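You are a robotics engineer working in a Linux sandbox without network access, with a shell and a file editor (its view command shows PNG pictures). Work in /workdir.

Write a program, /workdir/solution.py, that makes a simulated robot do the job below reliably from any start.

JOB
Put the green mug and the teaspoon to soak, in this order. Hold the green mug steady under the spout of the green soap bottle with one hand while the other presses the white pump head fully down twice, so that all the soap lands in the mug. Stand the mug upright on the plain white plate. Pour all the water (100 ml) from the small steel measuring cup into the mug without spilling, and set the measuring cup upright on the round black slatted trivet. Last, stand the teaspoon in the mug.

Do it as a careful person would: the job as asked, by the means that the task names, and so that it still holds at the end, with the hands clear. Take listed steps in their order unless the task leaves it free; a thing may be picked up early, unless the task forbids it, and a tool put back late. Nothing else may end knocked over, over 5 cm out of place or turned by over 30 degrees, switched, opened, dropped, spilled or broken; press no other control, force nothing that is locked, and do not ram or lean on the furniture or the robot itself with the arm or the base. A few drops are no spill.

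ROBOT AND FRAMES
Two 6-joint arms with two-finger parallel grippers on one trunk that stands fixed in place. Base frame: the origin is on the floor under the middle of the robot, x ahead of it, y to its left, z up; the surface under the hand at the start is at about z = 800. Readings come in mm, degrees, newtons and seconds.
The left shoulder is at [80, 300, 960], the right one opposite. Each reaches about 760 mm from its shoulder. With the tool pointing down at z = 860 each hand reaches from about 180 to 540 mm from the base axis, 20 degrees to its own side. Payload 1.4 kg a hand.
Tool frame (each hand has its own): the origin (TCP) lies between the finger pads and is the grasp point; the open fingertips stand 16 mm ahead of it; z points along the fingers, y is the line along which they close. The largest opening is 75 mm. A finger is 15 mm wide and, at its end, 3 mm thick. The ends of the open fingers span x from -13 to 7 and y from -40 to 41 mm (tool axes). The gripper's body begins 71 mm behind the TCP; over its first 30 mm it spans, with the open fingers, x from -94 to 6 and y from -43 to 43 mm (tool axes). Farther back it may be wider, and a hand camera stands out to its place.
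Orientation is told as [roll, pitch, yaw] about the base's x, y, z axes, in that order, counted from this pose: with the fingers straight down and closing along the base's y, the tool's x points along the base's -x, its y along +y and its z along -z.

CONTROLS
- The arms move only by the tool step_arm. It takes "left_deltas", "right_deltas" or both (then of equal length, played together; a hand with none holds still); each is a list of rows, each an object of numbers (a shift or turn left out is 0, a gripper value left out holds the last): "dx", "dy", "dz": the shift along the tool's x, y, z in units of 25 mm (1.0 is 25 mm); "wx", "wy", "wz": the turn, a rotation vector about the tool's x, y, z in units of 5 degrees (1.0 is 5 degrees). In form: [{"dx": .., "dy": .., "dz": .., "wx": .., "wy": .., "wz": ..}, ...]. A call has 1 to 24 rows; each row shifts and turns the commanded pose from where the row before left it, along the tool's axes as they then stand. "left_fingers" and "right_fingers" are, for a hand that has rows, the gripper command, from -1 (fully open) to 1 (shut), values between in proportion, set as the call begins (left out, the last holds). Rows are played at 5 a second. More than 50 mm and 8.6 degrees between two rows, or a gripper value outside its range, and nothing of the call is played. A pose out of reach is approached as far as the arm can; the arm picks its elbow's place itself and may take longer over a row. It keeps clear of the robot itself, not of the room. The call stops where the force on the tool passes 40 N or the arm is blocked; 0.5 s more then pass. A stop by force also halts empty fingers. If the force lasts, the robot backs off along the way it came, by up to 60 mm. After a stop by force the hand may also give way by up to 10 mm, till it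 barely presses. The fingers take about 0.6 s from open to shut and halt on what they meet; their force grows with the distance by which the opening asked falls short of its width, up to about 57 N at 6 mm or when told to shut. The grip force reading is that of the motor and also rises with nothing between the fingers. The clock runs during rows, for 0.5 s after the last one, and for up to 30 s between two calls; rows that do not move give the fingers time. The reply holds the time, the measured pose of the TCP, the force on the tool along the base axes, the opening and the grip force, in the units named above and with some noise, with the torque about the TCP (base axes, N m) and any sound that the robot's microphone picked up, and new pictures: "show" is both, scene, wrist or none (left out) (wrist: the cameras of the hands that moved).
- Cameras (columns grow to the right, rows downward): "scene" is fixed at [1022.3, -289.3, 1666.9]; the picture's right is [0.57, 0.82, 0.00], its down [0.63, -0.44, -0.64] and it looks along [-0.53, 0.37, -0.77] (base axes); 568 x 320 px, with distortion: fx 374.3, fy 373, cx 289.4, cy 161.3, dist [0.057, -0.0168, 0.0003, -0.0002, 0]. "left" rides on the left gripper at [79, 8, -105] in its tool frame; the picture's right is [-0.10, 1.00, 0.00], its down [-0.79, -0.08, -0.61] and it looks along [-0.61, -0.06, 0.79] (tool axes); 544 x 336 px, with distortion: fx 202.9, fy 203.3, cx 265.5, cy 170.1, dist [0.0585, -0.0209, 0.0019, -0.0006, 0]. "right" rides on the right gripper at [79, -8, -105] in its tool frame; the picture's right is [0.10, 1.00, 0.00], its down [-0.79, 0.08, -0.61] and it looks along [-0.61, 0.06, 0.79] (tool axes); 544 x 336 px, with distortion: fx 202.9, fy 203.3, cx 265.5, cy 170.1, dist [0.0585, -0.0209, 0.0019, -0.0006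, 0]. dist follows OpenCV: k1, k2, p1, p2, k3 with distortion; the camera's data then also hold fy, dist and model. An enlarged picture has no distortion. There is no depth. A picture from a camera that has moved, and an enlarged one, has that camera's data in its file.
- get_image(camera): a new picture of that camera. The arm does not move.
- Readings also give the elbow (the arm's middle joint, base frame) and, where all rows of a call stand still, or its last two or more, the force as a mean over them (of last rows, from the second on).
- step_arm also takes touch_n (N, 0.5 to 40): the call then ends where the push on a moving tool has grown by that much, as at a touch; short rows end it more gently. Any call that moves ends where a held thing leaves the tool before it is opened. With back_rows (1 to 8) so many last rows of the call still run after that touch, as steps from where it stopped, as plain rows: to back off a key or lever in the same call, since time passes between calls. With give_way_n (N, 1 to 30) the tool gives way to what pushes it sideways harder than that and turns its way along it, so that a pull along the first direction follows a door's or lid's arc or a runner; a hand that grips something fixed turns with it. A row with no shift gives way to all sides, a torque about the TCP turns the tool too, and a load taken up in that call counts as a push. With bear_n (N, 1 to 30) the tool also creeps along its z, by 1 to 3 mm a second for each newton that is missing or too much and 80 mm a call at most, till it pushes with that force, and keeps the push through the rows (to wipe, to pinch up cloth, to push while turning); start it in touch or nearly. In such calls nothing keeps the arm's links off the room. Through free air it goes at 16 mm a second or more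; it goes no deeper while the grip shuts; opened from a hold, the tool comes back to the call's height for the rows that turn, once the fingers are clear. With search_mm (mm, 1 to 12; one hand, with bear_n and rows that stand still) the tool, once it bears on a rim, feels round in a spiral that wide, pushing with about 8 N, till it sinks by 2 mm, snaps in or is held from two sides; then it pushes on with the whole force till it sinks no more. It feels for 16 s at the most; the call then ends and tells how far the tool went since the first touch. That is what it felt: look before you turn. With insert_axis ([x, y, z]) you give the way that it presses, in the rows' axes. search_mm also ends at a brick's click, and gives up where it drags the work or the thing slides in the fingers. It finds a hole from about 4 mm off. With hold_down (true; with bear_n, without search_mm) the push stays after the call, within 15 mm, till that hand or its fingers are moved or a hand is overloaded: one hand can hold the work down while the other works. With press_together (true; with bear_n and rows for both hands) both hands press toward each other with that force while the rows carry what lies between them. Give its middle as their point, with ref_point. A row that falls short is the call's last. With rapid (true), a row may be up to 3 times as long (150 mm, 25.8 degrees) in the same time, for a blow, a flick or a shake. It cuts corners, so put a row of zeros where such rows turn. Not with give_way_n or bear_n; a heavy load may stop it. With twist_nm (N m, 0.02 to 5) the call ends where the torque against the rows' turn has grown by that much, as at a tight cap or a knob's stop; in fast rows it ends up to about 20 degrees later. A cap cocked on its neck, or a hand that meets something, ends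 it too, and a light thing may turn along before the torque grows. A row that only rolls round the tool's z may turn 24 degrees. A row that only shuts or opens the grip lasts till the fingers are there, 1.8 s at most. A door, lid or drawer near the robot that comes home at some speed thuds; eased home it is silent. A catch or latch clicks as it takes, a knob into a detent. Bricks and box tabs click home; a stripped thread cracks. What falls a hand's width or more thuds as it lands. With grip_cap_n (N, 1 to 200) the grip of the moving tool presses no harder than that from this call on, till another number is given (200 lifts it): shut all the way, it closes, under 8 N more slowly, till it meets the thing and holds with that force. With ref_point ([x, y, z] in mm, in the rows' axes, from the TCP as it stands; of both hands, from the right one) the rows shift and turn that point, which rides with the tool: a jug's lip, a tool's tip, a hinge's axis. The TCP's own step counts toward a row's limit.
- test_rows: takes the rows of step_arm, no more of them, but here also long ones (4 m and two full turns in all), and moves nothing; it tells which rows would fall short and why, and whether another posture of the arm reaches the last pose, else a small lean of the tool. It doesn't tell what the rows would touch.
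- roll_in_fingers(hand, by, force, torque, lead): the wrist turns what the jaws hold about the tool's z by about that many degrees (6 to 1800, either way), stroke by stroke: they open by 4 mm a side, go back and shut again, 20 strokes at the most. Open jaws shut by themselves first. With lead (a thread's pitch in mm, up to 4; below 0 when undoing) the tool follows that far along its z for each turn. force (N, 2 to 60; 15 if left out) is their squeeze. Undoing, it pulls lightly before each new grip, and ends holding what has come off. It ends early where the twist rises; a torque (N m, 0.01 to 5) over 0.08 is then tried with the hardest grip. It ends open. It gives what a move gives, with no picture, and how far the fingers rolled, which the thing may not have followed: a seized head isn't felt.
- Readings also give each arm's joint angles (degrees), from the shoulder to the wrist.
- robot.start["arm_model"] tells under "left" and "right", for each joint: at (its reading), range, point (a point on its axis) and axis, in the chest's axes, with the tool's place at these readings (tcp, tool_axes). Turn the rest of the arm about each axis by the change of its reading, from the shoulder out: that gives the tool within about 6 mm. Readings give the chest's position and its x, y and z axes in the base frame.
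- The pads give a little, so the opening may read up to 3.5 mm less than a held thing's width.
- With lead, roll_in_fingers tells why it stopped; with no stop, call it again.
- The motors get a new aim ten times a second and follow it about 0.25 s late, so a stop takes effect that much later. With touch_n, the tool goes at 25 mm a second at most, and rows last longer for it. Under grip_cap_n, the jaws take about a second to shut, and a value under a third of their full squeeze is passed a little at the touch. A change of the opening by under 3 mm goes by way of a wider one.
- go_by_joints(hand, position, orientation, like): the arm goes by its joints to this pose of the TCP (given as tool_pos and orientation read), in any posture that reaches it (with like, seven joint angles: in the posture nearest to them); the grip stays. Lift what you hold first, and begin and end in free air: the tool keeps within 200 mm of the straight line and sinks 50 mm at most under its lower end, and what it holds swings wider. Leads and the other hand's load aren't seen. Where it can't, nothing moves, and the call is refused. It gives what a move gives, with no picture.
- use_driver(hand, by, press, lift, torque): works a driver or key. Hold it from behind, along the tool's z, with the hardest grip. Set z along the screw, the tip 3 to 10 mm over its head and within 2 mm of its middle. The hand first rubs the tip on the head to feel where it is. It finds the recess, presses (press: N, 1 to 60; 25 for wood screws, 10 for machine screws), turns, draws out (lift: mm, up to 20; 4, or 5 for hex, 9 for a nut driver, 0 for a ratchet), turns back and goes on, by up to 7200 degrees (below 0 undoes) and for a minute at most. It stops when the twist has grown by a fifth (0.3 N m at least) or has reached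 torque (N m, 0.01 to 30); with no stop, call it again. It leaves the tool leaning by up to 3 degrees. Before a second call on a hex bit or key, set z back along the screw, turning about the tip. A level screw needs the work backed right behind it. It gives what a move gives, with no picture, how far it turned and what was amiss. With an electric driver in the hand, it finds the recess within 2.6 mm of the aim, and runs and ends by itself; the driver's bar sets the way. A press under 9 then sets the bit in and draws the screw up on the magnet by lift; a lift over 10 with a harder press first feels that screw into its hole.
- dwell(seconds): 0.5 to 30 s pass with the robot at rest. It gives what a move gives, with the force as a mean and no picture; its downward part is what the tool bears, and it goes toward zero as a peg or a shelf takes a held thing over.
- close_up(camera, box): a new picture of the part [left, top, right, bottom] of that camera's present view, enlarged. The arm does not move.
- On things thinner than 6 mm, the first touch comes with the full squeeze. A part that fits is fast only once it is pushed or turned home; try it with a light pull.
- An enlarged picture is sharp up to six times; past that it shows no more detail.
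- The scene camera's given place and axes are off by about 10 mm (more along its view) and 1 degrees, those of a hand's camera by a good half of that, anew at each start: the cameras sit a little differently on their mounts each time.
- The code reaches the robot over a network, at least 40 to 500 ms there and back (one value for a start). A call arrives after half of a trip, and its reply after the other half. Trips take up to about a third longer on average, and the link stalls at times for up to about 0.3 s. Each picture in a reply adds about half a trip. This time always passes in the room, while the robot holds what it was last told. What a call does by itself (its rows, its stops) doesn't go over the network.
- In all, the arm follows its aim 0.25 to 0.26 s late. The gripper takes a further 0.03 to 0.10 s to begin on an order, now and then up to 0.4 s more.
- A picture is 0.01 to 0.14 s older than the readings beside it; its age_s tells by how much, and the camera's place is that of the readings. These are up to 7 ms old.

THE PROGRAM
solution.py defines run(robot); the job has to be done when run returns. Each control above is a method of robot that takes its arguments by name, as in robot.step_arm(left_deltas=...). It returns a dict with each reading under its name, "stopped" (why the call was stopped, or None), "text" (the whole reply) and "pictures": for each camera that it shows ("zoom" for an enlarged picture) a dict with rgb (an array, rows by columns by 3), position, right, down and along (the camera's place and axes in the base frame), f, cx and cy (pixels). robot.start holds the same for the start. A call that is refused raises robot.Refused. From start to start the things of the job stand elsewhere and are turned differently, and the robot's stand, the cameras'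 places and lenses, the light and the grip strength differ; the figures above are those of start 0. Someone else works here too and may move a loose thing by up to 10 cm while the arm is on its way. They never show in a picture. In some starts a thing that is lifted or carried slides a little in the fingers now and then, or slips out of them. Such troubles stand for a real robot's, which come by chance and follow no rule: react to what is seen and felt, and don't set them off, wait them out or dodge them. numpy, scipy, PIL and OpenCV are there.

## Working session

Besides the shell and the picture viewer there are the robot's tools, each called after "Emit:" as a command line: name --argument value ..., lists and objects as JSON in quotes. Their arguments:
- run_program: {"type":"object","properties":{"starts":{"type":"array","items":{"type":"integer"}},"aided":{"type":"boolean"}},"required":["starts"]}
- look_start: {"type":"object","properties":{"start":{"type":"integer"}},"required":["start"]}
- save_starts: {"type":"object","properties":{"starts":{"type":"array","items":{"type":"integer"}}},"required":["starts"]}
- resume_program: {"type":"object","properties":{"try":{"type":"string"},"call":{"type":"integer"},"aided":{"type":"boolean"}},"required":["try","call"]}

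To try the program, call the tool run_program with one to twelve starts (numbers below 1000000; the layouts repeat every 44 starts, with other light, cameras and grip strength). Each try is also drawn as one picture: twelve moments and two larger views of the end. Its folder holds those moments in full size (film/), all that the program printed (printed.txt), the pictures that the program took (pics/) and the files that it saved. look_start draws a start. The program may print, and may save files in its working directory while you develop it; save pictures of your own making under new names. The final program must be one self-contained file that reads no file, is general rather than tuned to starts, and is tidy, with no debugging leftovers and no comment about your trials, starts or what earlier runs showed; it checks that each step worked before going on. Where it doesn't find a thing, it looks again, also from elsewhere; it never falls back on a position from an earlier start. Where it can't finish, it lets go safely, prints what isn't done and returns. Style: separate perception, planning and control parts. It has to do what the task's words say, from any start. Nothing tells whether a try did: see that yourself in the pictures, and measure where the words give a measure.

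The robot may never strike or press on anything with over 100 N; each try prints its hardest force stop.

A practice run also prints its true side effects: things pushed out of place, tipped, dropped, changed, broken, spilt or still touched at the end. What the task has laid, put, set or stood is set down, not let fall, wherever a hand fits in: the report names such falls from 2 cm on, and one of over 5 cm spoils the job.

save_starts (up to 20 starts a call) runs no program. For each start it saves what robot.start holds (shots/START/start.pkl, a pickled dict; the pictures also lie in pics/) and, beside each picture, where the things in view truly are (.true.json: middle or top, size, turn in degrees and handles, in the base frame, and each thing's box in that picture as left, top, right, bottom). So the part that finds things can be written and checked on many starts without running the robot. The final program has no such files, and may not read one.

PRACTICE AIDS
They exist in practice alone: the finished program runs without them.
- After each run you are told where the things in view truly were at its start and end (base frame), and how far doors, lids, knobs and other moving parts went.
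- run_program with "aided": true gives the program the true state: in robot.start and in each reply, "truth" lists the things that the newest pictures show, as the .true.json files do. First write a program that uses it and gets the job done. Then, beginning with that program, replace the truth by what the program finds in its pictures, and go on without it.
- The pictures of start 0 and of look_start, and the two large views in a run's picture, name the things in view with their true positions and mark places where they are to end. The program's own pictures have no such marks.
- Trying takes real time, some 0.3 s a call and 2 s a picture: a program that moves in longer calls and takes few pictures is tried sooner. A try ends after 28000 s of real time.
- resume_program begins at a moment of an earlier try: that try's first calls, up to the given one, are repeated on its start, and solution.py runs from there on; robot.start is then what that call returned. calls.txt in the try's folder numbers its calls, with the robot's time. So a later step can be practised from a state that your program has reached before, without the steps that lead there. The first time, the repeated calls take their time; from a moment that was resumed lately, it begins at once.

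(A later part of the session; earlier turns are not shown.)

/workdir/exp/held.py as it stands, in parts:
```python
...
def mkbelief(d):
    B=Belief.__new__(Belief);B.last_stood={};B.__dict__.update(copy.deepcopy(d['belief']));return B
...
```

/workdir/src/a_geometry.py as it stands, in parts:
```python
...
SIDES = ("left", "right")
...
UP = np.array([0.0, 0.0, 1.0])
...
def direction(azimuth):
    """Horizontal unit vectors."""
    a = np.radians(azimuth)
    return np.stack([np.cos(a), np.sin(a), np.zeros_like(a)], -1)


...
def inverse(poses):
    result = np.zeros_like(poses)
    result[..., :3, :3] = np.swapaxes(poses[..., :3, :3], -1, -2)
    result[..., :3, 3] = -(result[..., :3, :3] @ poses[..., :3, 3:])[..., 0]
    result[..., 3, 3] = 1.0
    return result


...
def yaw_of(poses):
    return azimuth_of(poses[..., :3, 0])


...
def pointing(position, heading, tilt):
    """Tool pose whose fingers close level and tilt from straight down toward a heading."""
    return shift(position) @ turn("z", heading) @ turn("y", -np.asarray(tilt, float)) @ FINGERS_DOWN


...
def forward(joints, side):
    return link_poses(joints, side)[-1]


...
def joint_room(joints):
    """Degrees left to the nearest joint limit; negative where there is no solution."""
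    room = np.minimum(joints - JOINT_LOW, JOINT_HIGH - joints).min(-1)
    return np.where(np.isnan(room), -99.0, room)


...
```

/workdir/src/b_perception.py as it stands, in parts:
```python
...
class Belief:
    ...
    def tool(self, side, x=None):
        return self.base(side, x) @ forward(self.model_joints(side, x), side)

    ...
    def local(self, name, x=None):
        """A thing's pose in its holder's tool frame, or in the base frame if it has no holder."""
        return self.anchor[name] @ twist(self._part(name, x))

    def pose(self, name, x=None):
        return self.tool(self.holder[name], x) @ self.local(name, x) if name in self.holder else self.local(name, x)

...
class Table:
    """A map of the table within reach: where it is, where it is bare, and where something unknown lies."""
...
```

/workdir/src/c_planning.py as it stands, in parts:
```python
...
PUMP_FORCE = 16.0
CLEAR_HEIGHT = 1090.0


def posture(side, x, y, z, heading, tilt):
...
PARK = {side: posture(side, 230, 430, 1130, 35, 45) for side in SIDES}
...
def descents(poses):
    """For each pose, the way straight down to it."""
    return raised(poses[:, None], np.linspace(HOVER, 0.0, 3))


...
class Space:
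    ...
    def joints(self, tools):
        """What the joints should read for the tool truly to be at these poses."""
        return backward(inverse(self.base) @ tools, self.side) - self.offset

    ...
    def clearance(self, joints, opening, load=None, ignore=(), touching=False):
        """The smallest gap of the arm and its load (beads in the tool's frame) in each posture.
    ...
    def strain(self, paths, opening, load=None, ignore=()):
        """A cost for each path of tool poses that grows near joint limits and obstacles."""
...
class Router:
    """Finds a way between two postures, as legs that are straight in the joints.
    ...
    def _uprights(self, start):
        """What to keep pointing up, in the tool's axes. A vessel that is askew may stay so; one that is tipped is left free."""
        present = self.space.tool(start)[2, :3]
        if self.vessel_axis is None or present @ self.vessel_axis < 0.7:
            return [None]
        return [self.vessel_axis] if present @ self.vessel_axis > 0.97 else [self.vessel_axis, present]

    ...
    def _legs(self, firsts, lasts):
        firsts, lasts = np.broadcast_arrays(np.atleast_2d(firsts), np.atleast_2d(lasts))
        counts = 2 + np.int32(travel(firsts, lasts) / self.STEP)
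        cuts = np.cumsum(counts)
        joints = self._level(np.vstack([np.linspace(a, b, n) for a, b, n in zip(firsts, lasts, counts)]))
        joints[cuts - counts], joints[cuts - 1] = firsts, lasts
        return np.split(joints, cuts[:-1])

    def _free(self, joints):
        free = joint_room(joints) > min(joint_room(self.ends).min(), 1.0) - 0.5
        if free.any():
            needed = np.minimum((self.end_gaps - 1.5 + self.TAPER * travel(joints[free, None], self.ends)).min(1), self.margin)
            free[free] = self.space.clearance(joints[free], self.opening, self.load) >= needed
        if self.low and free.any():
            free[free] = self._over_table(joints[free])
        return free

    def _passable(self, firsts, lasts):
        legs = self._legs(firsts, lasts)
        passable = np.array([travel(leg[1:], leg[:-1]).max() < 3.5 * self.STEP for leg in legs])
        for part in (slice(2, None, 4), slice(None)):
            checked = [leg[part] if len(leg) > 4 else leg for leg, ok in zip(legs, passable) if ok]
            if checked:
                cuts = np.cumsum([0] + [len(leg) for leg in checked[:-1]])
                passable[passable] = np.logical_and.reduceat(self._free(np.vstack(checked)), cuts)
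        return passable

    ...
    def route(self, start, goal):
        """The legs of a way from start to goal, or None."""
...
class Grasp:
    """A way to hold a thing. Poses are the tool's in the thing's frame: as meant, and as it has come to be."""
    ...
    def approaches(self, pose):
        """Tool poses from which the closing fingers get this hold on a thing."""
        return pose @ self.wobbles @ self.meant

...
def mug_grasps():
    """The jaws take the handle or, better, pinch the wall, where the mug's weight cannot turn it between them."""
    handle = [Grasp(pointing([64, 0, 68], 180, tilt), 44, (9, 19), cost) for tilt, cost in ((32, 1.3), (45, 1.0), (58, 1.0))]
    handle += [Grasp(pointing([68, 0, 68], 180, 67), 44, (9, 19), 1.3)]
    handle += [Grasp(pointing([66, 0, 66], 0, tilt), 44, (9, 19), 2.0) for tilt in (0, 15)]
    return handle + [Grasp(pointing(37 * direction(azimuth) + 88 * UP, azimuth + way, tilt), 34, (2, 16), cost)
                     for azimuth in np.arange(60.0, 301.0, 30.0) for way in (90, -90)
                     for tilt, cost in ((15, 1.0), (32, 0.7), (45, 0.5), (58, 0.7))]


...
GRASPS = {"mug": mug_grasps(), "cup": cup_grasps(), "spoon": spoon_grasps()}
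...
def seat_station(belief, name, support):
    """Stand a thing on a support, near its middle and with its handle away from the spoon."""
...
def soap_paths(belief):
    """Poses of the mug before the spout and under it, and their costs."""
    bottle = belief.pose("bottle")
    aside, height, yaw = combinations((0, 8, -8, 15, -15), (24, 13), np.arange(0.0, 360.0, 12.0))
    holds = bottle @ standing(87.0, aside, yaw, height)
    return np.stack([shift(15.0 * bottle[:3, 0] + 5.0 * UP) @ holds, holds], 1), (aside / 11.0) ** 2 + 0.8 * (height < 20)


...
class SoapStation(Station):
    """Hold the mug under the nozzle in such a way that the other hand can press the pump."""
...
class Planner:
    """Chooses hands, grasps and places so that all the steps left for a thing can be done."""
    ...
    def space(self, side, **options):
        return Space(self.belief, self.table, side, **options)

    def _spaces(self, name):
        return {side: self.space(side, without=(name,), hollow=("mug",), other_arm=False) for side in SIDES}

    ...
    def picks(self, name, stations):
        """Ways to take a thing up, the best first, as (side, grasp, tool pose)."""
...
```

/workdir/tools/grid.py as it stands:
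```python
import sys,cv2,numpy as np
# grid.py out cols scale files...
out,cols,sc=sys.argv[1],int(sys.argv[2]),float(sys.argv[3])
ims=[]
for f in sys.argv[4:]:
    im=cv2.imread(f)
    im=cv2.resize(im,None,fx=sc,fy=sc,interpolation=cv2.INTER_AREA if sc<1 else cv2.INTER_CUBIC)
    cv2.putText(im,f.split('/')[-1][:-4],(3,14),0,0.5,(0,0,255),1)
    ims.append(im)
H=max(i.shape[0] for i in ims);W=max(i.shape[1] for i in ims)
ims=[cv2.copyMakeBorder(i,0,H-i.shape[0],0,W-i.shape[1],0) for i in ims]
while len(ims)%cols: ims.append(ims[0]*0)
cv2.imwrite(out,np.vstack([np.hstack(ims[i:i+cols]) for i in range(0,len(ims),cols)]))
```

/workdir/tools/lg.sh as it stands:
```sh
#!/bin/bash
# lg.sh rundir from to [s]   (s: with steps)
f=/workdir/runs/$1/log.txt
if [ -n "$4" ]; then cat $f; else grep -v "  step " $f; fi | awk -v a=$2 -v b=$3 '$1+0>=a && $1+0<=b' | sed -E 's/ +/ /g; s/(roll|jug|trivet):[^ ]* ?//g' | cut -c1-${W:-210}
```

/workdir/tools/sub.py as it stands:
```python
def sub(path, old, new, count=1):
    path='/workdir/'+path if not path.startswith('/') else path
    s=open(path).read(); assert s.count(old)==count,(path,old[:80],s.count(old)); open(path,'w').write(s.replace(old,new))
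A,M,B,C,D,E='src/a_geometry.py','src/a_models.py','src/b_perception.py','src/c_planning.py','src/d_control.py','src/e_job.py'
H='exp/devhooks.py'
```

View /workdir/view/a.png

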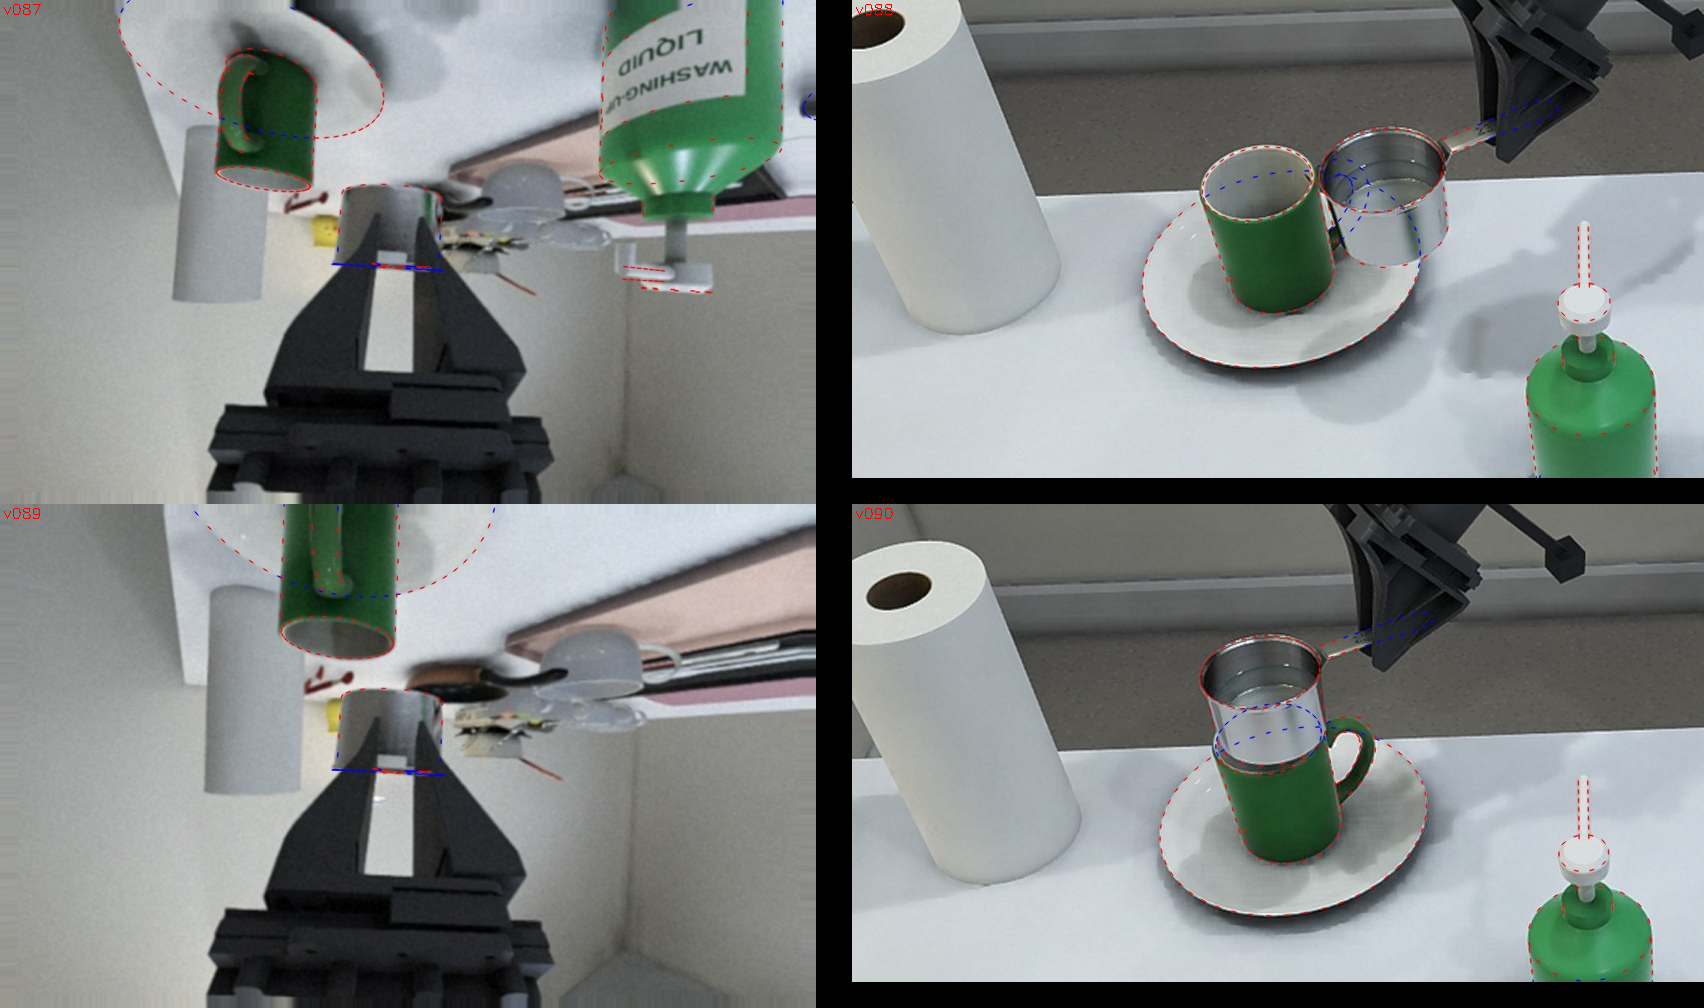

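```bash
cd /workdir/exp && export PYTHONPATH=../src:$PYTHONPATH; grep -n "def load" -A8 *.py | head -20; cat > t61.py <<'E'
from held import *
from c_planning import *
np.set_printoptions(precision=1,suppress=True,linewidth=200)
def load(run,n):
    b,t=pickle.load(open(f'/workdir/runs/{run}/belief{n}.pkl','rb'));B=mkbelief(dict(belief=b));T=Table();T.__dict__.update(t);return B,T,Planner(B,T)
if __name__=='__main__':
    B,T,P=load('054_start343',88);print(B.joints['right'])
    d=pickle.load(open('/workdir/runs/054_start343/track085.pkl','rb'));B=mkbelief(d);print(B.joints['right'])
    print(pickle.load(open('/workdir/runs/054_start343/track087.pkl','rb'))['belief']['joints']['right'])
    P=Planner(B,T);sp=P.space('right',hollow=('mug',));R=Router(sp,17.5,'cup',inverse(B.local('cup')))
    legs=R.route(B.joints['right'],np.array([0.5,55.6,35.6,36.3,-12.4,-8.]))
    for l in legs: print(np.c_[l,forward(l,'right')[:,:3,3],sp.clearance(l,17.5,R.load)])
    B,T,P=load('054_start310',17)
    print({k:B.pose(k)[:3,3] for k in B.anchor},yaw_of(B.pose('mug')),yaw_of(B.pose('bottle')))
    sp=P._spaces('mug')
    for s in SIDES:
        for i,g in enumerate(GRASPS['mug']):
            tl=descents(g.approaches(B.pose('mug')));q=sp[s].joints(tl)[0]
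            if joint_room(q).min()>-5: print(s,i,'room %.1f'%joint_room(q).min(),q[:,2],'gap',sp[s].clearance(q,g.opening,None,(),True),sp[s].strain(tl,g.opening))
    print(P.picks('mug',[SoapStation(P),seat_station(B,'mug','plate')])[:1],P.totals[:5])
E
python3 t61.py 2>&1 | grep -v Warn
```

```text
data.py:3:def load(n):
data.py-4-    L=pickle.load(open(f'/workdir/runs/025_start{n}/data.pkl','rb'))
data.py-5-    for tag,r in L:
data.py-6-        for p in r['pictures'].values(): p['rgb']=cv2.imdecode(p['rgb'],1)
data.py-7-    return L
data.py-8-def sheet(ims,cols,out='/workdir/view/a.png',scale=1):
data.py-9-    ims=[cv2.resize(np.ascontiguousarray(i[...,::-1]),None,fx=scale,fy=scale,interpolation=cv2.INTER_AREA if scale<1 else cv2.INTER_CUBIC) for i in ims]
data.py-10-    H=max(i.shape[0] for i in ims);W=max(i.shape[1] for i in ims)
data.py-11-    ims=[cv2.copyMakeBorder(i,0,H-i.shape[0],0,W-i.shape[1],0) for i in ims]
--
final_051.py:1146:def load_beads(name, hold):
final_051.py-1147-    """A held thing's beads in the tool's frame; hold is the tool's pose in the thing's frame."""
final_051.py-1148-    return move_beads(inverse(hold), SOLIDS[name].filled())
final_051.py-1149-
final_051.py-1150-
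final_051.py-1151-class Router:
final_051.py-1152-    """Finds a way between two postures, as legs that are straight in the joints.
final_051.py-1153-
final_051.py-1154-    A vessel that is held upright is kept level between the ends. The margin to obstacles tapers toward ends that lie closer to them.
--
[  5.3  60.9  27.   44.5 -16.8 -12.9]
[ 57.   10.4 121.3  12.9 -42.8 -46. ]
[ 10.1  46.3  53.7  28.5 -19.6 -15.3]
[[  57.    10.4  121.3   12.9  -42.8  -46.   348.6  -20.7  906.1   41.6]
 [  55.6   11.3  119.9   12.9  -42.2  -45.1  358.   -21.3  907.9   50.4]
 [  54.3   12.1  118.5   12.9  -41.5  -44.2  367.4  -22.1  909.6   54. ]
 [  53.    12.9  117.2   12.7  -41.   -43.2  377.   -23.4  911.4   55.5]
 [  51.7   13.7  116.    12.5  -40.5  -42.2  386.6  -24.9  913.1   57.2]
 [  50.4   14.4  114.7   12.2  -40.1  -41.2  396.4  -26.8  914.9   59. ]
 [  49.1   15.2  113.6   11.9  -39.7  -40.2  406.1  -29.   916.6   60. ]
 [  47.8   16.1  112.4   11.5  -39.1  -39.2  416.   -31.6  917.1   60. ]
 [  46.5   17.1  111.2   11.1  -38.6  -38.2  425.9  -34.5  917.3   60. ]
 [  45.1   18.   110.    10.7  -38.   -37.3  435.9  -37.7  917.4   60. ]
 [  43.8   19.3  109.3    9.7  -37.4  -36.3  445.9  -41.3  914.2   58. ]
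 [  42.5   20.2  108.1    9.4  -36.8  -35.3  455.9  -45.3  914.4   58. ]
 [  41.1   21.2  106.9    9.1  -36.2  -34.3  465.8  -49.6  914.5   58. ]
 [  39.8   22.1  105.6    8.8  -35.6  -33.3  475.8  -54.3  914.6   58. ]
 [  38.4   23.1  104.4    8.5  -35.   -32.4  485.8  -59.4  914.7   58. ]
 [  37.1   24.   103.2    8.3  -34.3  -31.4  495.7  -64.9  914.9   58. ]
 [  35.7   24.9  101.9    8.1  -33.7  -30.5  505.5  -70.7  915.    58. ]
 [  34.3   25.8  100.6    8.   -33.   -29.5  515.3  -76.9  915.1   58. ]
 [  32.9   26.8   99.4    7.8  -32.3  -28.6  524.9  -83.4  915.2   58. ]
 [  31.6   27.7   98.1    7.7  -31.6  -27.6  534.5  -90.4  915.3   58. ]
 [  30.2   28.6   96.7    7.6  -30.9  -26.7  544.   -97.7  915.4   54.3]
 [  28.8   29.5   95.4    7.6  -30.2  -25.8  553.3 -105.3  915.5   48.3]
 [  27.4   30.5   94.1    7.6  -29.4  -24.9  562.5 -113.3  915.6   44. ]
 [  26.    31.4   92.7    7.6  -28.7  -24.   571.6 -121.7  915.7   41.7]
 [  24.6   32.3   91.3    7.6  -27.9  -23.1  580.5 -130.5  915.7   38.7]
 [  23.2   33.3   89.9    7.7  -27.2  -22.2  589.1 -139.5  915.8   37.7]
 [  21.8   34.2   88.5    7.8  -26.4  -21.3  597.7 -149.   915.9   39.1]
 [  20.4   35.1   87.1    7.9  -25.6  -20.4  605.9 -158.7  916.    42.9]
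 [  19.    36.1   85.6    8.   -24.8  -19.5  614.  -168.8  916.    47.9]
 [  17.6   37.    84.2    8.3  -24.   -18.7  621.9 -179.3  916.3   53.7]
 [  16.2   37.1   81.    11.   -23.2  -17.8  629.4 -190.1  929.4   52. ]
 [  14.8   37.4   77.6   13.9  -22.4  -16.9  636.6 -201.3  942.6   55.4]
 [  13.3   37.8   73.8   16.8  -21.6  -16.1  643.6 -212.7  956.    60. ]]
[[  13.3   37.8   73.8   16.8  -21.6  -16.1  643.6 -212.7  956.    60. ]
 [  13.2   38.9   71.7   17.7  -21.2  -15.7  648.5 -212.7  957.5   60. ]
 [  13.    40.    69.6   18.6  -20.8  -15.3  653.4 -212.8  959.    60. ]
 [  12.8   41.    67.5   19.5  -20.4  -14.9  658.1 -212.9  960.4   60. ]
 [  12.6   42.1   65.4   20.4  -20.   -14.6  662.7 -213.1  961.8   60. ]
 [  12.4   43.2   63.3   21.3  -19.6  -14.2  667.2 -213.4  963.1   60. ]
 [  12.2   44.3   61.1   22.2  -19.3  -13.8  671.5 -213.7  964.3   60. ]
 [  12.    45.4   59.    23.2  -18.9  -13.4  675.8 -214.   965.5   60. ]
 [  11.8   46.5   56.8   24.1  -18.5  -13.   679.8 -214.5  966.7   60. ]
 [  11.6   47.6   54.6   25.1  -18.1  -12.7  683.8 -214.9  967.8   60. ]
 [  11.4   48.8   52.4   26.   -17.7  -12.3  687.6 -215.5  968.8   60. ]
 [  11.2   49.9   50.2   27.   -17.3  -11.9  691.2 -216.1  969.7   60. ]
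 [  10.9   50.5   49.2   27.   -16.3  -11.9  694.7 -216.8  970.7   60. ]]
[[  10.9   50.5   49.2   27.   -16.3  -11.9  694.7 -216.8  970.7   60. ]
 [   9.3   51.6   46.1   29.1  -15.9  -10.6  698.7 -233.8  974.7   52.5]
 [   7.5   52.2   44.1   30.2  -14.9   -9.7  702.2 -251.   978.7   37.8]
 [   5.8   52.8   42.3   31.2  -14.1   -8.8  705.1 -268.4  982.7   27.4]
 [   4.1   53.2   40.7   31.9  -13.4   -7.7  707.4 -285.9  986.8   27.4]
 [   2.9   51.9   43.3   29.   -14.1   -5.6  708.9 -303.4  991.3   34.6]]
[[   2.9   51.9   43.3   29.   -14.1   -5.6  708.9 -303.4  991.3   34.6]
 [   2.1   53.5   39.7   32.3  -13.    -6.7  708.7 -308.6  989.5   31.2]
 [   1.6   53.8   39.3   32.8  -13.    -7.   708.1 -313.8  988.    28.6]
 [   1.1   54.5   38.    34.2  -12.8   -7.4  707.3 -318.9  986.4   25.6]
 [   0.5   55.6   35.6   36.3  -12.4   -8.   706.4 -324.1  984.7   22.1]]
{'bottle': array([767.5,  57.1, 800. ]), 'trivet': array([773.8, 251.2, 799.5]), 'plate': array([ 769.5, -196.9,  800.3]), 'mug': array([712.2, -21.8, 800. ]), 'jug': array([663.2, 435.2, 800.3]), 'cup': array([537.6, 116.1, 799.9]), 'spoon': array([501.4, 329.1, 800.1])} -30.03267885031933 -136.5161270519344
[] [inf inf inf inf inf]
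```

```bash
cd /workdir && PYTHONPATH=tools:$PYTHONPATH python3 - <<'E'
from sub import *
sub(C,'''    return handle + [Grasp(pointing(37 * direction(azimuth) + 88 * UP, azimuth + way, tilt), 34, (2, 16), cost)
                     for azimuth in np.arange(60.0, 301.0, 30.0) for way in (90, -90)
                     for tilt, cost in ((15, 1.0), (32, 0.7), (45, 0.5), (58, 0.7))]''','''    return handle + [Grasp(pointing(37 * direction(azimuth) + height * UP, azimuth + way, tilt), 34, (2, 16), cost)
                     for azimuth in np.arange(60.0, 301.0, 30.0) for way in (90, -90)
                     for tilt, height, cost in ((15, 88, 1.0), (32, 88, 0.7), (45, 88, 0.5), (58, 88, 0.7), (66, 91, 4.0))]''')
sub(C,'''        free = joint_room(joints) > min(joint_room(self.ends).min(), 1.0) - 0.5
''','''        free = joint_room(joints) > min(joint_room(self.ends).min(), 1.0) - 0.5
        free &= joints[:, 2] > min(self.ends[:, 2].min() - 5.0, BENT_ELBOW)
''')
sub(C,"CLEAR_HEIGHT = 1090.0\n","CLEAR_HEIGHT = 1090.0\nBENT_ELBOW = 32.0\n")
E
grep -E "view|check" runs/054_start335/log.txt | awk '$1>225 && $1<275' | cut -c1-120 | tail -4; ls runs/054_start335/belief*; grep -E "route right" runs/054_start335/log.txt | awk '$1>130 && $1<160'; cd exp;  export PYTHONPATH=../src:$PYTHONPATH; cat > t62.py <<'E'
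from t61 import *
import glob,time
B,T,P=load('054_start310',17)
o=P.picks('mug',[SoapStation(P),seat_station(B,'mug','plate')]);print([(s,GRASPS['mug'].index(g)) for s,g,_ in o],P.totals[:5])
E
python3 t62.py 2>&1 | grep -v Warn
```

```text
 234.0   check right {'mug': None, 'bottle': True} | mug err[-1 -4 -3] y-1 tilt 2/5 | bottle err[ 0 -2  0] y0 tilt 0/0
 239.4    view 44 right trivet:?0.42/1.0/0 mug:0.46/0.9/0 jug:0.47/0.4/2 
 239.4    view 45 scene bottle:0.83/0.8/0 trivet:0.95/0.5/0 plate:0.95/1.0/0 mug:?0.82/0.3/0,?0.83/0.3/0 cup:0.82/1.0/0 
 239.4   check right {'mug': True, 'bottle': True} | mug err[-1 -4 -2] y0 tilt 0/2 | bottle err[ 0 -2  0] y0 tilt 0/0
runs/054_start335/belief50.pkl
 148.3     route right 1 m26 gaps [49.  22.8] to [18.3 39.4 88.4 -7.8  1.6  2.9]
[('right', 90), ('right', 55), ('right', 45)] [ 7.9 11.4 11.5  inf  inf]
```

```bash
cd /workdir/exp;  export PYTHONPATH=../src:$PYTHONPATH; cat > t63.py <<'E'
from t61 import *
import glob,time
B,T,P=load('054_start335',50)
B=mkbelief(pickle.load(open('/workdir/runs/054_start335/track045.pkl','rb')));B.joints['left']=PARK['left'];P=Planner(B,T)
sp=P.space('right',hollow=('mug',));hold=inverse(B.local('mug'))
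before,under=soap_paths(B)[0][28];start=sp.joints(before@inverse(under)@B.tool('right'))
R=Router(sp,13.3,'mug',hold)
print(start,sp.clearance(start[None],13.3,R.load),{k:B.pose(k)[:3,3] for k in B.anchor},yaw_of(B.pose('bottle')))
for goal in ([1.6,56.5,43.3,20.5,-2.1,1.5],[-2.1,58.9,38.6,23.9,13.7,11.6],[3.,59.2,38.1,23.,-3.3,0.7]):
    t=time.time();legs=R.route(start,np.array(goal));print(legs and len(legs),R.margin,R.low,time.time()-t)
goal=np.array([1.6,56.5,43.3,20.5,-2.1,1.5]);R.ends=np.array([start,goal]);R.low=False;R.up=R.vessel_axis
l=R._legs(start,goal)[0];print(np.c_[l,sp.tool(l)[:,:3,3],sp.clearance(l,13.3,R.load),R._free(l)]);print(R._uprights(start),R.vessel_axis,sp.tool(start)[2,:3])
E
python3 t63.py 2>&1 | grep -v Warn
```

```text
[ 17.8  42.  107.1 -53.    4.    3.3] [8.4] {'bottle': array([763.8, -16.8, 799.8]), 'trivet': array([769.4, 172.6, 799. ]), 'plate': array([ 779.1, -290.5,  800.4]), 'mug': array([703.6, -75.5, 826.2]), 'jug': array([660.3, 357.6, 800.8]), 'cup': array([482.6,  66. , 800.1]), 'spoon': array([523.1, 172.4, 799.9]), 'roll': array([ 934. , -483.7,  800.1])} -135.18401536363305
None 7.0 False 2.491915702819824
None 7.0 False 2.3920485973358154
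None 7.0 False 2.3649351596832275
[[  17.8   42.   107.1  -53.     4.     3.3  640.2 -107.5  899.2    8.4    1. ]
 [  17.2   42.4  105.   -50.6    3.8    3.2  647.2 -111.7  899.6   10.5    1. ]
 [  16.7   43.   103.1  -48.7    3.6    3.1  654.1 -116.   900.1   12.2    1. ]
 [  16.2   43.6  101.3  -47.3    3.4    3.1  660.7 -120.5  900.8   13.4    1. ]
 [  15.7   44.3   99.7  -46.3    3.2    3.   667.1 -125.2  901.6   14.3    1. ]
 [  15.1   45.    98.3  -45.9    3.     3.   673.3 -130.   902.5   14.7    1. ]
 [  14.6   45.8   97.1  -45.9    2.8    2.9  679.2 -135.   903.6   14.7    1. ]
 [  14.1   46.3   95.7  -45.2    2.6    2.9  684.9 -140.1  904.7   15.7    1. ]
 [  13.6   46.9   94.3  -44.3    2.4    2.8  690.3 -145.3  906.    17.     1. ]
 [  13.1   47.3   93.   -43.4    2.2    2.8  695.5 -150.7  907.4   18.4    1. ]
 [  12.6   47.8   91.7  -42.6    2.     2.8  700.4 -156.2  908.9   19.9    1. ]
 [  12.    48.2   90.5  -41.8    1.8    2.8  705.1 -161.8  910.5   21.4    1. ]
 [  11.5   48.5   89.4  -41.     1.6    2.7  709.4 -167.6  912.2   23.1    1. ]
 [  11.    48.9   88.3  -40.2    1.3    2.7  713.5 -173.5  914.    24.8    1. ]
 [  10.5   49.1   87.2  -39.4    1.1    2.7  717.3 -179.4  915.8   26.7    1. ]
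 [  10.    49.3   86.3  -38.7    0.9    2.6  720.8 -185.5  917.8   28.7    1. ]
 [   9.5   49.5   85.4  -38.     0.7    2.6  724.  -191.6  919.9   30.7    1. ]
 [   8.9   49.7   84.6  -37.3    0.5    2.6  727.  -197.9  922.    32.8    1. ]
 [   8.4   49.7   83.8  -36.7    0.3    2.5  729.6 -204.2  924.2   35.     1. ]
 [   7.9   49.8   83.2  -36.     0.1    2.5  732.  -210.6  926.4   37.3    1. ]
 [   7.4   49.8   82.6  -35.5   -0.1    2.5  734.  -217.   928.7   39.6    1. ]
 [   6.9   49.7   82.1  -34.9   -0.4    2.4  735.8 -223.6  931.1   42.     1. ]
 [   6.4   49.6   81.7  -34.4   -0.6    2.4  737.2 -230.1  933.6   44.4    1. ]
 [   5.9   49.4   81.4  -33.9   -0.8    2.4  738.3 -236.7  936.1   46.9    1. ]
 [   5.3   49.2   81.2  -33.5   -1.     2.3  739.1 -243.4  938.6   49.5    1. ]
 [   4.8   48.9   80.8  -32.4   -1.2    2.3  739.7 -250.1  941.2   51.5    1. ]
 [   4.3   48.4   77.9  -25.8   -1.4    2.2  739.9 -256.7  943.8   48.9    1. ]
 [   3.8   48.3   74.1  -18.6   -1.6    2.1  739.8 -263.5  946.4   46.3    1. ]
 [   3.2   48.8   69.4  -10.5   -1.7    1.9  739.3 -270.2  949.1   43.5    1. ]
 [   2.7   50.    63.2   -1.6   -1.9    1.8  738.6 -276.9  951.8   40.8    1. ]
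 [   2.1   52.3   55.1    8.5   -2.     1.6  737.6 -283.6  954.5   38.3    1. ]
 [   1.6   56.5   43.3   20.5   -2.1    1.5  736.2 -290.3  957.2   36.     1. ]]
[array([-1. , -0. , -0.2])] [-1.  -0.  -0.2] [-1.  -0.  -0.1]
```

```bash
cd /workdir && PYTHONPATH=tools:$PYTHONPATH python3 - <<'E'
from sub import *
sub(C,"< 3.5 * self.STEP","< 6.0 * self.STEP")
E
cd exp; export PYTHONPATH=../src:$PYTHONPATH; python3 t63.py 2>&1 | grep -v Warn | sed -n 2,4p; cd ..; for r in runs/054_start*; do echo $r $(grep -E "   hold" $r/log.txt | tail -1 | sed -E 's/ +/ /g' | cut -c1-150); done; W=170 tools/lg.sh 054_start350 150 186
```

```text
2 26.0 True 0.33121728897094727
2 26.0 True 0.2236931324005127
2 26.0 True 0.15196895599365234
runs/054_start310
runs/054_start312 651.0 hold [148, 149] None [-59. -65. 1. 22. 55. 40. 24. -41. -60.] err[2 6 0] y1 tilt 89/90
runs/054_start313 707.4 hold [141, 142] None [-61. -54. -16. 44. 54. 34. 26. -57. -68.] err[ 2 -5 -7] y-20 tilt 86/86
runs/054_start314 521.2 hold [99, 100] None [-15. 14. 52. 65. 69. 63. 14. -70. 7.] err[-1 2 -5] y0 tilt 94/92
runs/054_start317 426.9 hold [87, 88] None [-40. -75. 21. 40. 45. 35. 34. -66. -80.] err[ 3 -5 0] y-60 tilt 92/91
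runs/054_start318 582.1 hold [103, 104] None [-61. -78. -24. -5. 0. 1. -4. -35. -39.] err[ 3 -3 2] y-1 tilt 77/94
runs/054_start324 620.6 hold [111, 112] None [-69. -72. 30. 50. 61. 61. 41. -86. -19.] err[-3 0 -5] y-13 tilt 81/81
runs/054_start335
runs/054_start336 645.3 hold [143, 144] None [-49. -26. 33. 55. 74. 59. 5. -23. -66.] err[ 0 -1 -5] y19 tilt 80/86
runs/054_start343 895.8 hold [149, 150] None [-59. -74. 33. 52. 54. 45. 26. -45. -30.] err[ 2 -3 -2] y-18 tilt 86/86
runs/054_start347 587.4 hold [117, 118] None [ -9. -34. 14. 49. 51. 49. 42. -51. -49.] err[ 4 -2 -2] y4 tilt 77/79
runs/054_start350 846.4 hold [185, 186] None [-19. 17. 25. 37. 49. 30. 8. -44. -28.] err[ 1 -7 1] y6 tilt 86/85
 152.7 view 26 right bottle:0.64/0.9/1 plate:0.67/1.0/0 mug:0.94/0.4/2 cup:0.69/0.9/0 
 152.7 view 27 scene bottle:0.64/0.5/0 mug:0.69/1.0/0 cup:0.80/0.9/0 spoon:0.68/1.0/0 
 152.7 check right {'mug': True} | mug err[ 0 -6 1] y3 tilt 0/0
 155.6 PICK mug right 2 [ 9.5 12.2 12.2] [ 0. -0. -0.]
 156.6 view 28 right bottle:0.55/0.6/0 plate:?-0.21/0.3/0 mug:0.80/1.0/4 cup:?0.28/0.8/0 
 156.6 view 29 scene bottle:0.62/0.5/0 mug:0.73/1.0/0 cup:0.80/0.9/0 spoon:0.69/1.0/0 
 156.6 check right {'mug': True} | mug err[ 0 -5 2] y1 tilt 0/0
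 160.0 settled right miss 0.8 W -0.1
 161.1 view 30 right bottle:0.61/0.6/1 mug:0.71/0.9/1 cup:0.48/0.9/0 
 161.1 view 31 scene bottle:0.68/0.5/0 mug:0.75/1.0/0 cup:0.82/0.9/0 spoon:0.67/1.0/0 
 161.1 check right {'mug': True} | mug err[ 0 -5 2] y1 tilt 0/0
 166.9 settled right miss 1.5 W 0.1
 168.0 view 32 right bottle:0.50/0.5/0 mug:0.69/0.8/2 cup:F0.20/0.9/0 
 168.0 view 33 scene bottle:0.66/0.5/0 mug:0.75/1.0/0 cup:0.80/0.9/0 spoon:0.67/1.0/0 
 168.0 check right {'mug': True} | mug err[ 0 -5 2] y0 tilt 0/0
 170.2 settled right miss 1.4 W -0.1
 176.8 view 34 right bottle:0.60/0.8/0 mug:0.74/0.8/11 cup:?0.42/0.9/0 
 176.8 view 35 scene bottle:0.62/0.5/0 mug:0.77/0.9/1 cup:0.83/0.9/0 spoon:0.60/1.0/0 
 176.8 check right {'mug': True} | mug err[-1 -4 1] y0 tilt 9/10
 185.5 MOVED mug [-1. 1. -4.] 0.0
 185.5 TROUBLE the right arm does not reach
 185.5 RECOVER 35
```

```bash
cd /workdir && W=170 tools/lg.sh 054_start318 520 600 | grep -v settled | tail -32; python3 tools/grid.py view/a.png 2 0.8 runs/054_start318/v{095,096,103,104,107,108}.jpg
```

```text
 527.8 view 93 left spoon:0.58/0.9/0 
 527.8 view 94 scene spoon:0.70/0.9/0 
 527.8 check left {'spoon': True} | spoon err[4 1 0] y0 tilt 0/0
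 537.0 view 95 left spoon:0.61/0.8/0 
 537.0 view 96 scene spoon:0.62/0.8/0 
 537.0 check left {'spoon': True} | spoon err[5 1 0] y0 tilt 0/0
 548.7 MOVED teaspoon [-4. -1. 0.] -6.0
 554.9 hold [97, 98] None [48.] err[ 5 1 -2] y0 tilt 10/22
 557.1 view 99 left spoon:0.55/0.6/3,0.46/0.8/0,?0.37/0.6/2,?0.55/0.7/1 
 557.1 view 100 scene spoon:0.53/0.8/0 
 557.1 check left {'spoon': True} | spoon err[5 2 0] y0 tilt 9/24
 557.1 route left 3 m26 gaps [39.1 33. ] to [-50.9 49.6 55.5 1.3 -35.3 -16. ]
 573.2 view 101 left mug:?0.82/0.3/3,?0.89/0.3/4 spoon:?0.02/0.6/1,?0.32/0.5/5 
 573.2 view 102 scene bottle:0.59/0.4/0 plate:0.80/0.7/0 mug:0.83/1.0/0 spoon:F0.06/0.8/0,?0.43/0.8/4 
 573.2 check left {'mug': True} | mug err[ 3 -1 -1] y0 tilt 0/0
 580.8 BROUGHT spoon SpoonStation ('mug', 'plate') 253 2.2
 582.1 hold [103, 104] None [-61. -78. -24. -5. 0. 1. -4. -35. -39.] err[ 3 -3 2] y-1 tilt 77/94
 584.9 view 105 left spoon:?-0.12/0.6/1,0.41/0.8/1,?-0.13/0.6/3,?0.38/0.6/8 
 584.9 view 106 scene plate:0.70/0.7/0 mug:0.80/1.0/0 spoon:0.43/0.8/0 
 584.9 check left {'spoon': True, 'mug': True} | spoon err[ 3 -2 1] y-2 tilt 77/94 | mug err[ 3 -1 -1] y0 tilt 0/0
 591.1 view 107 left spoon:?0.01/0.6/1,?0.00/0.6/4 
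 591.1 view 108 scene plate:0.77/0.7/0 mug:0.82/0.9/0 spoon:0.43/0.8/1 
 591.1 check left {'spoon': True, 'mug': True} | spoon err[ 2 -2 0] y-11 tilt 78/92 | mug err[ 3 -1 -1] y0 tilt 0/0
```

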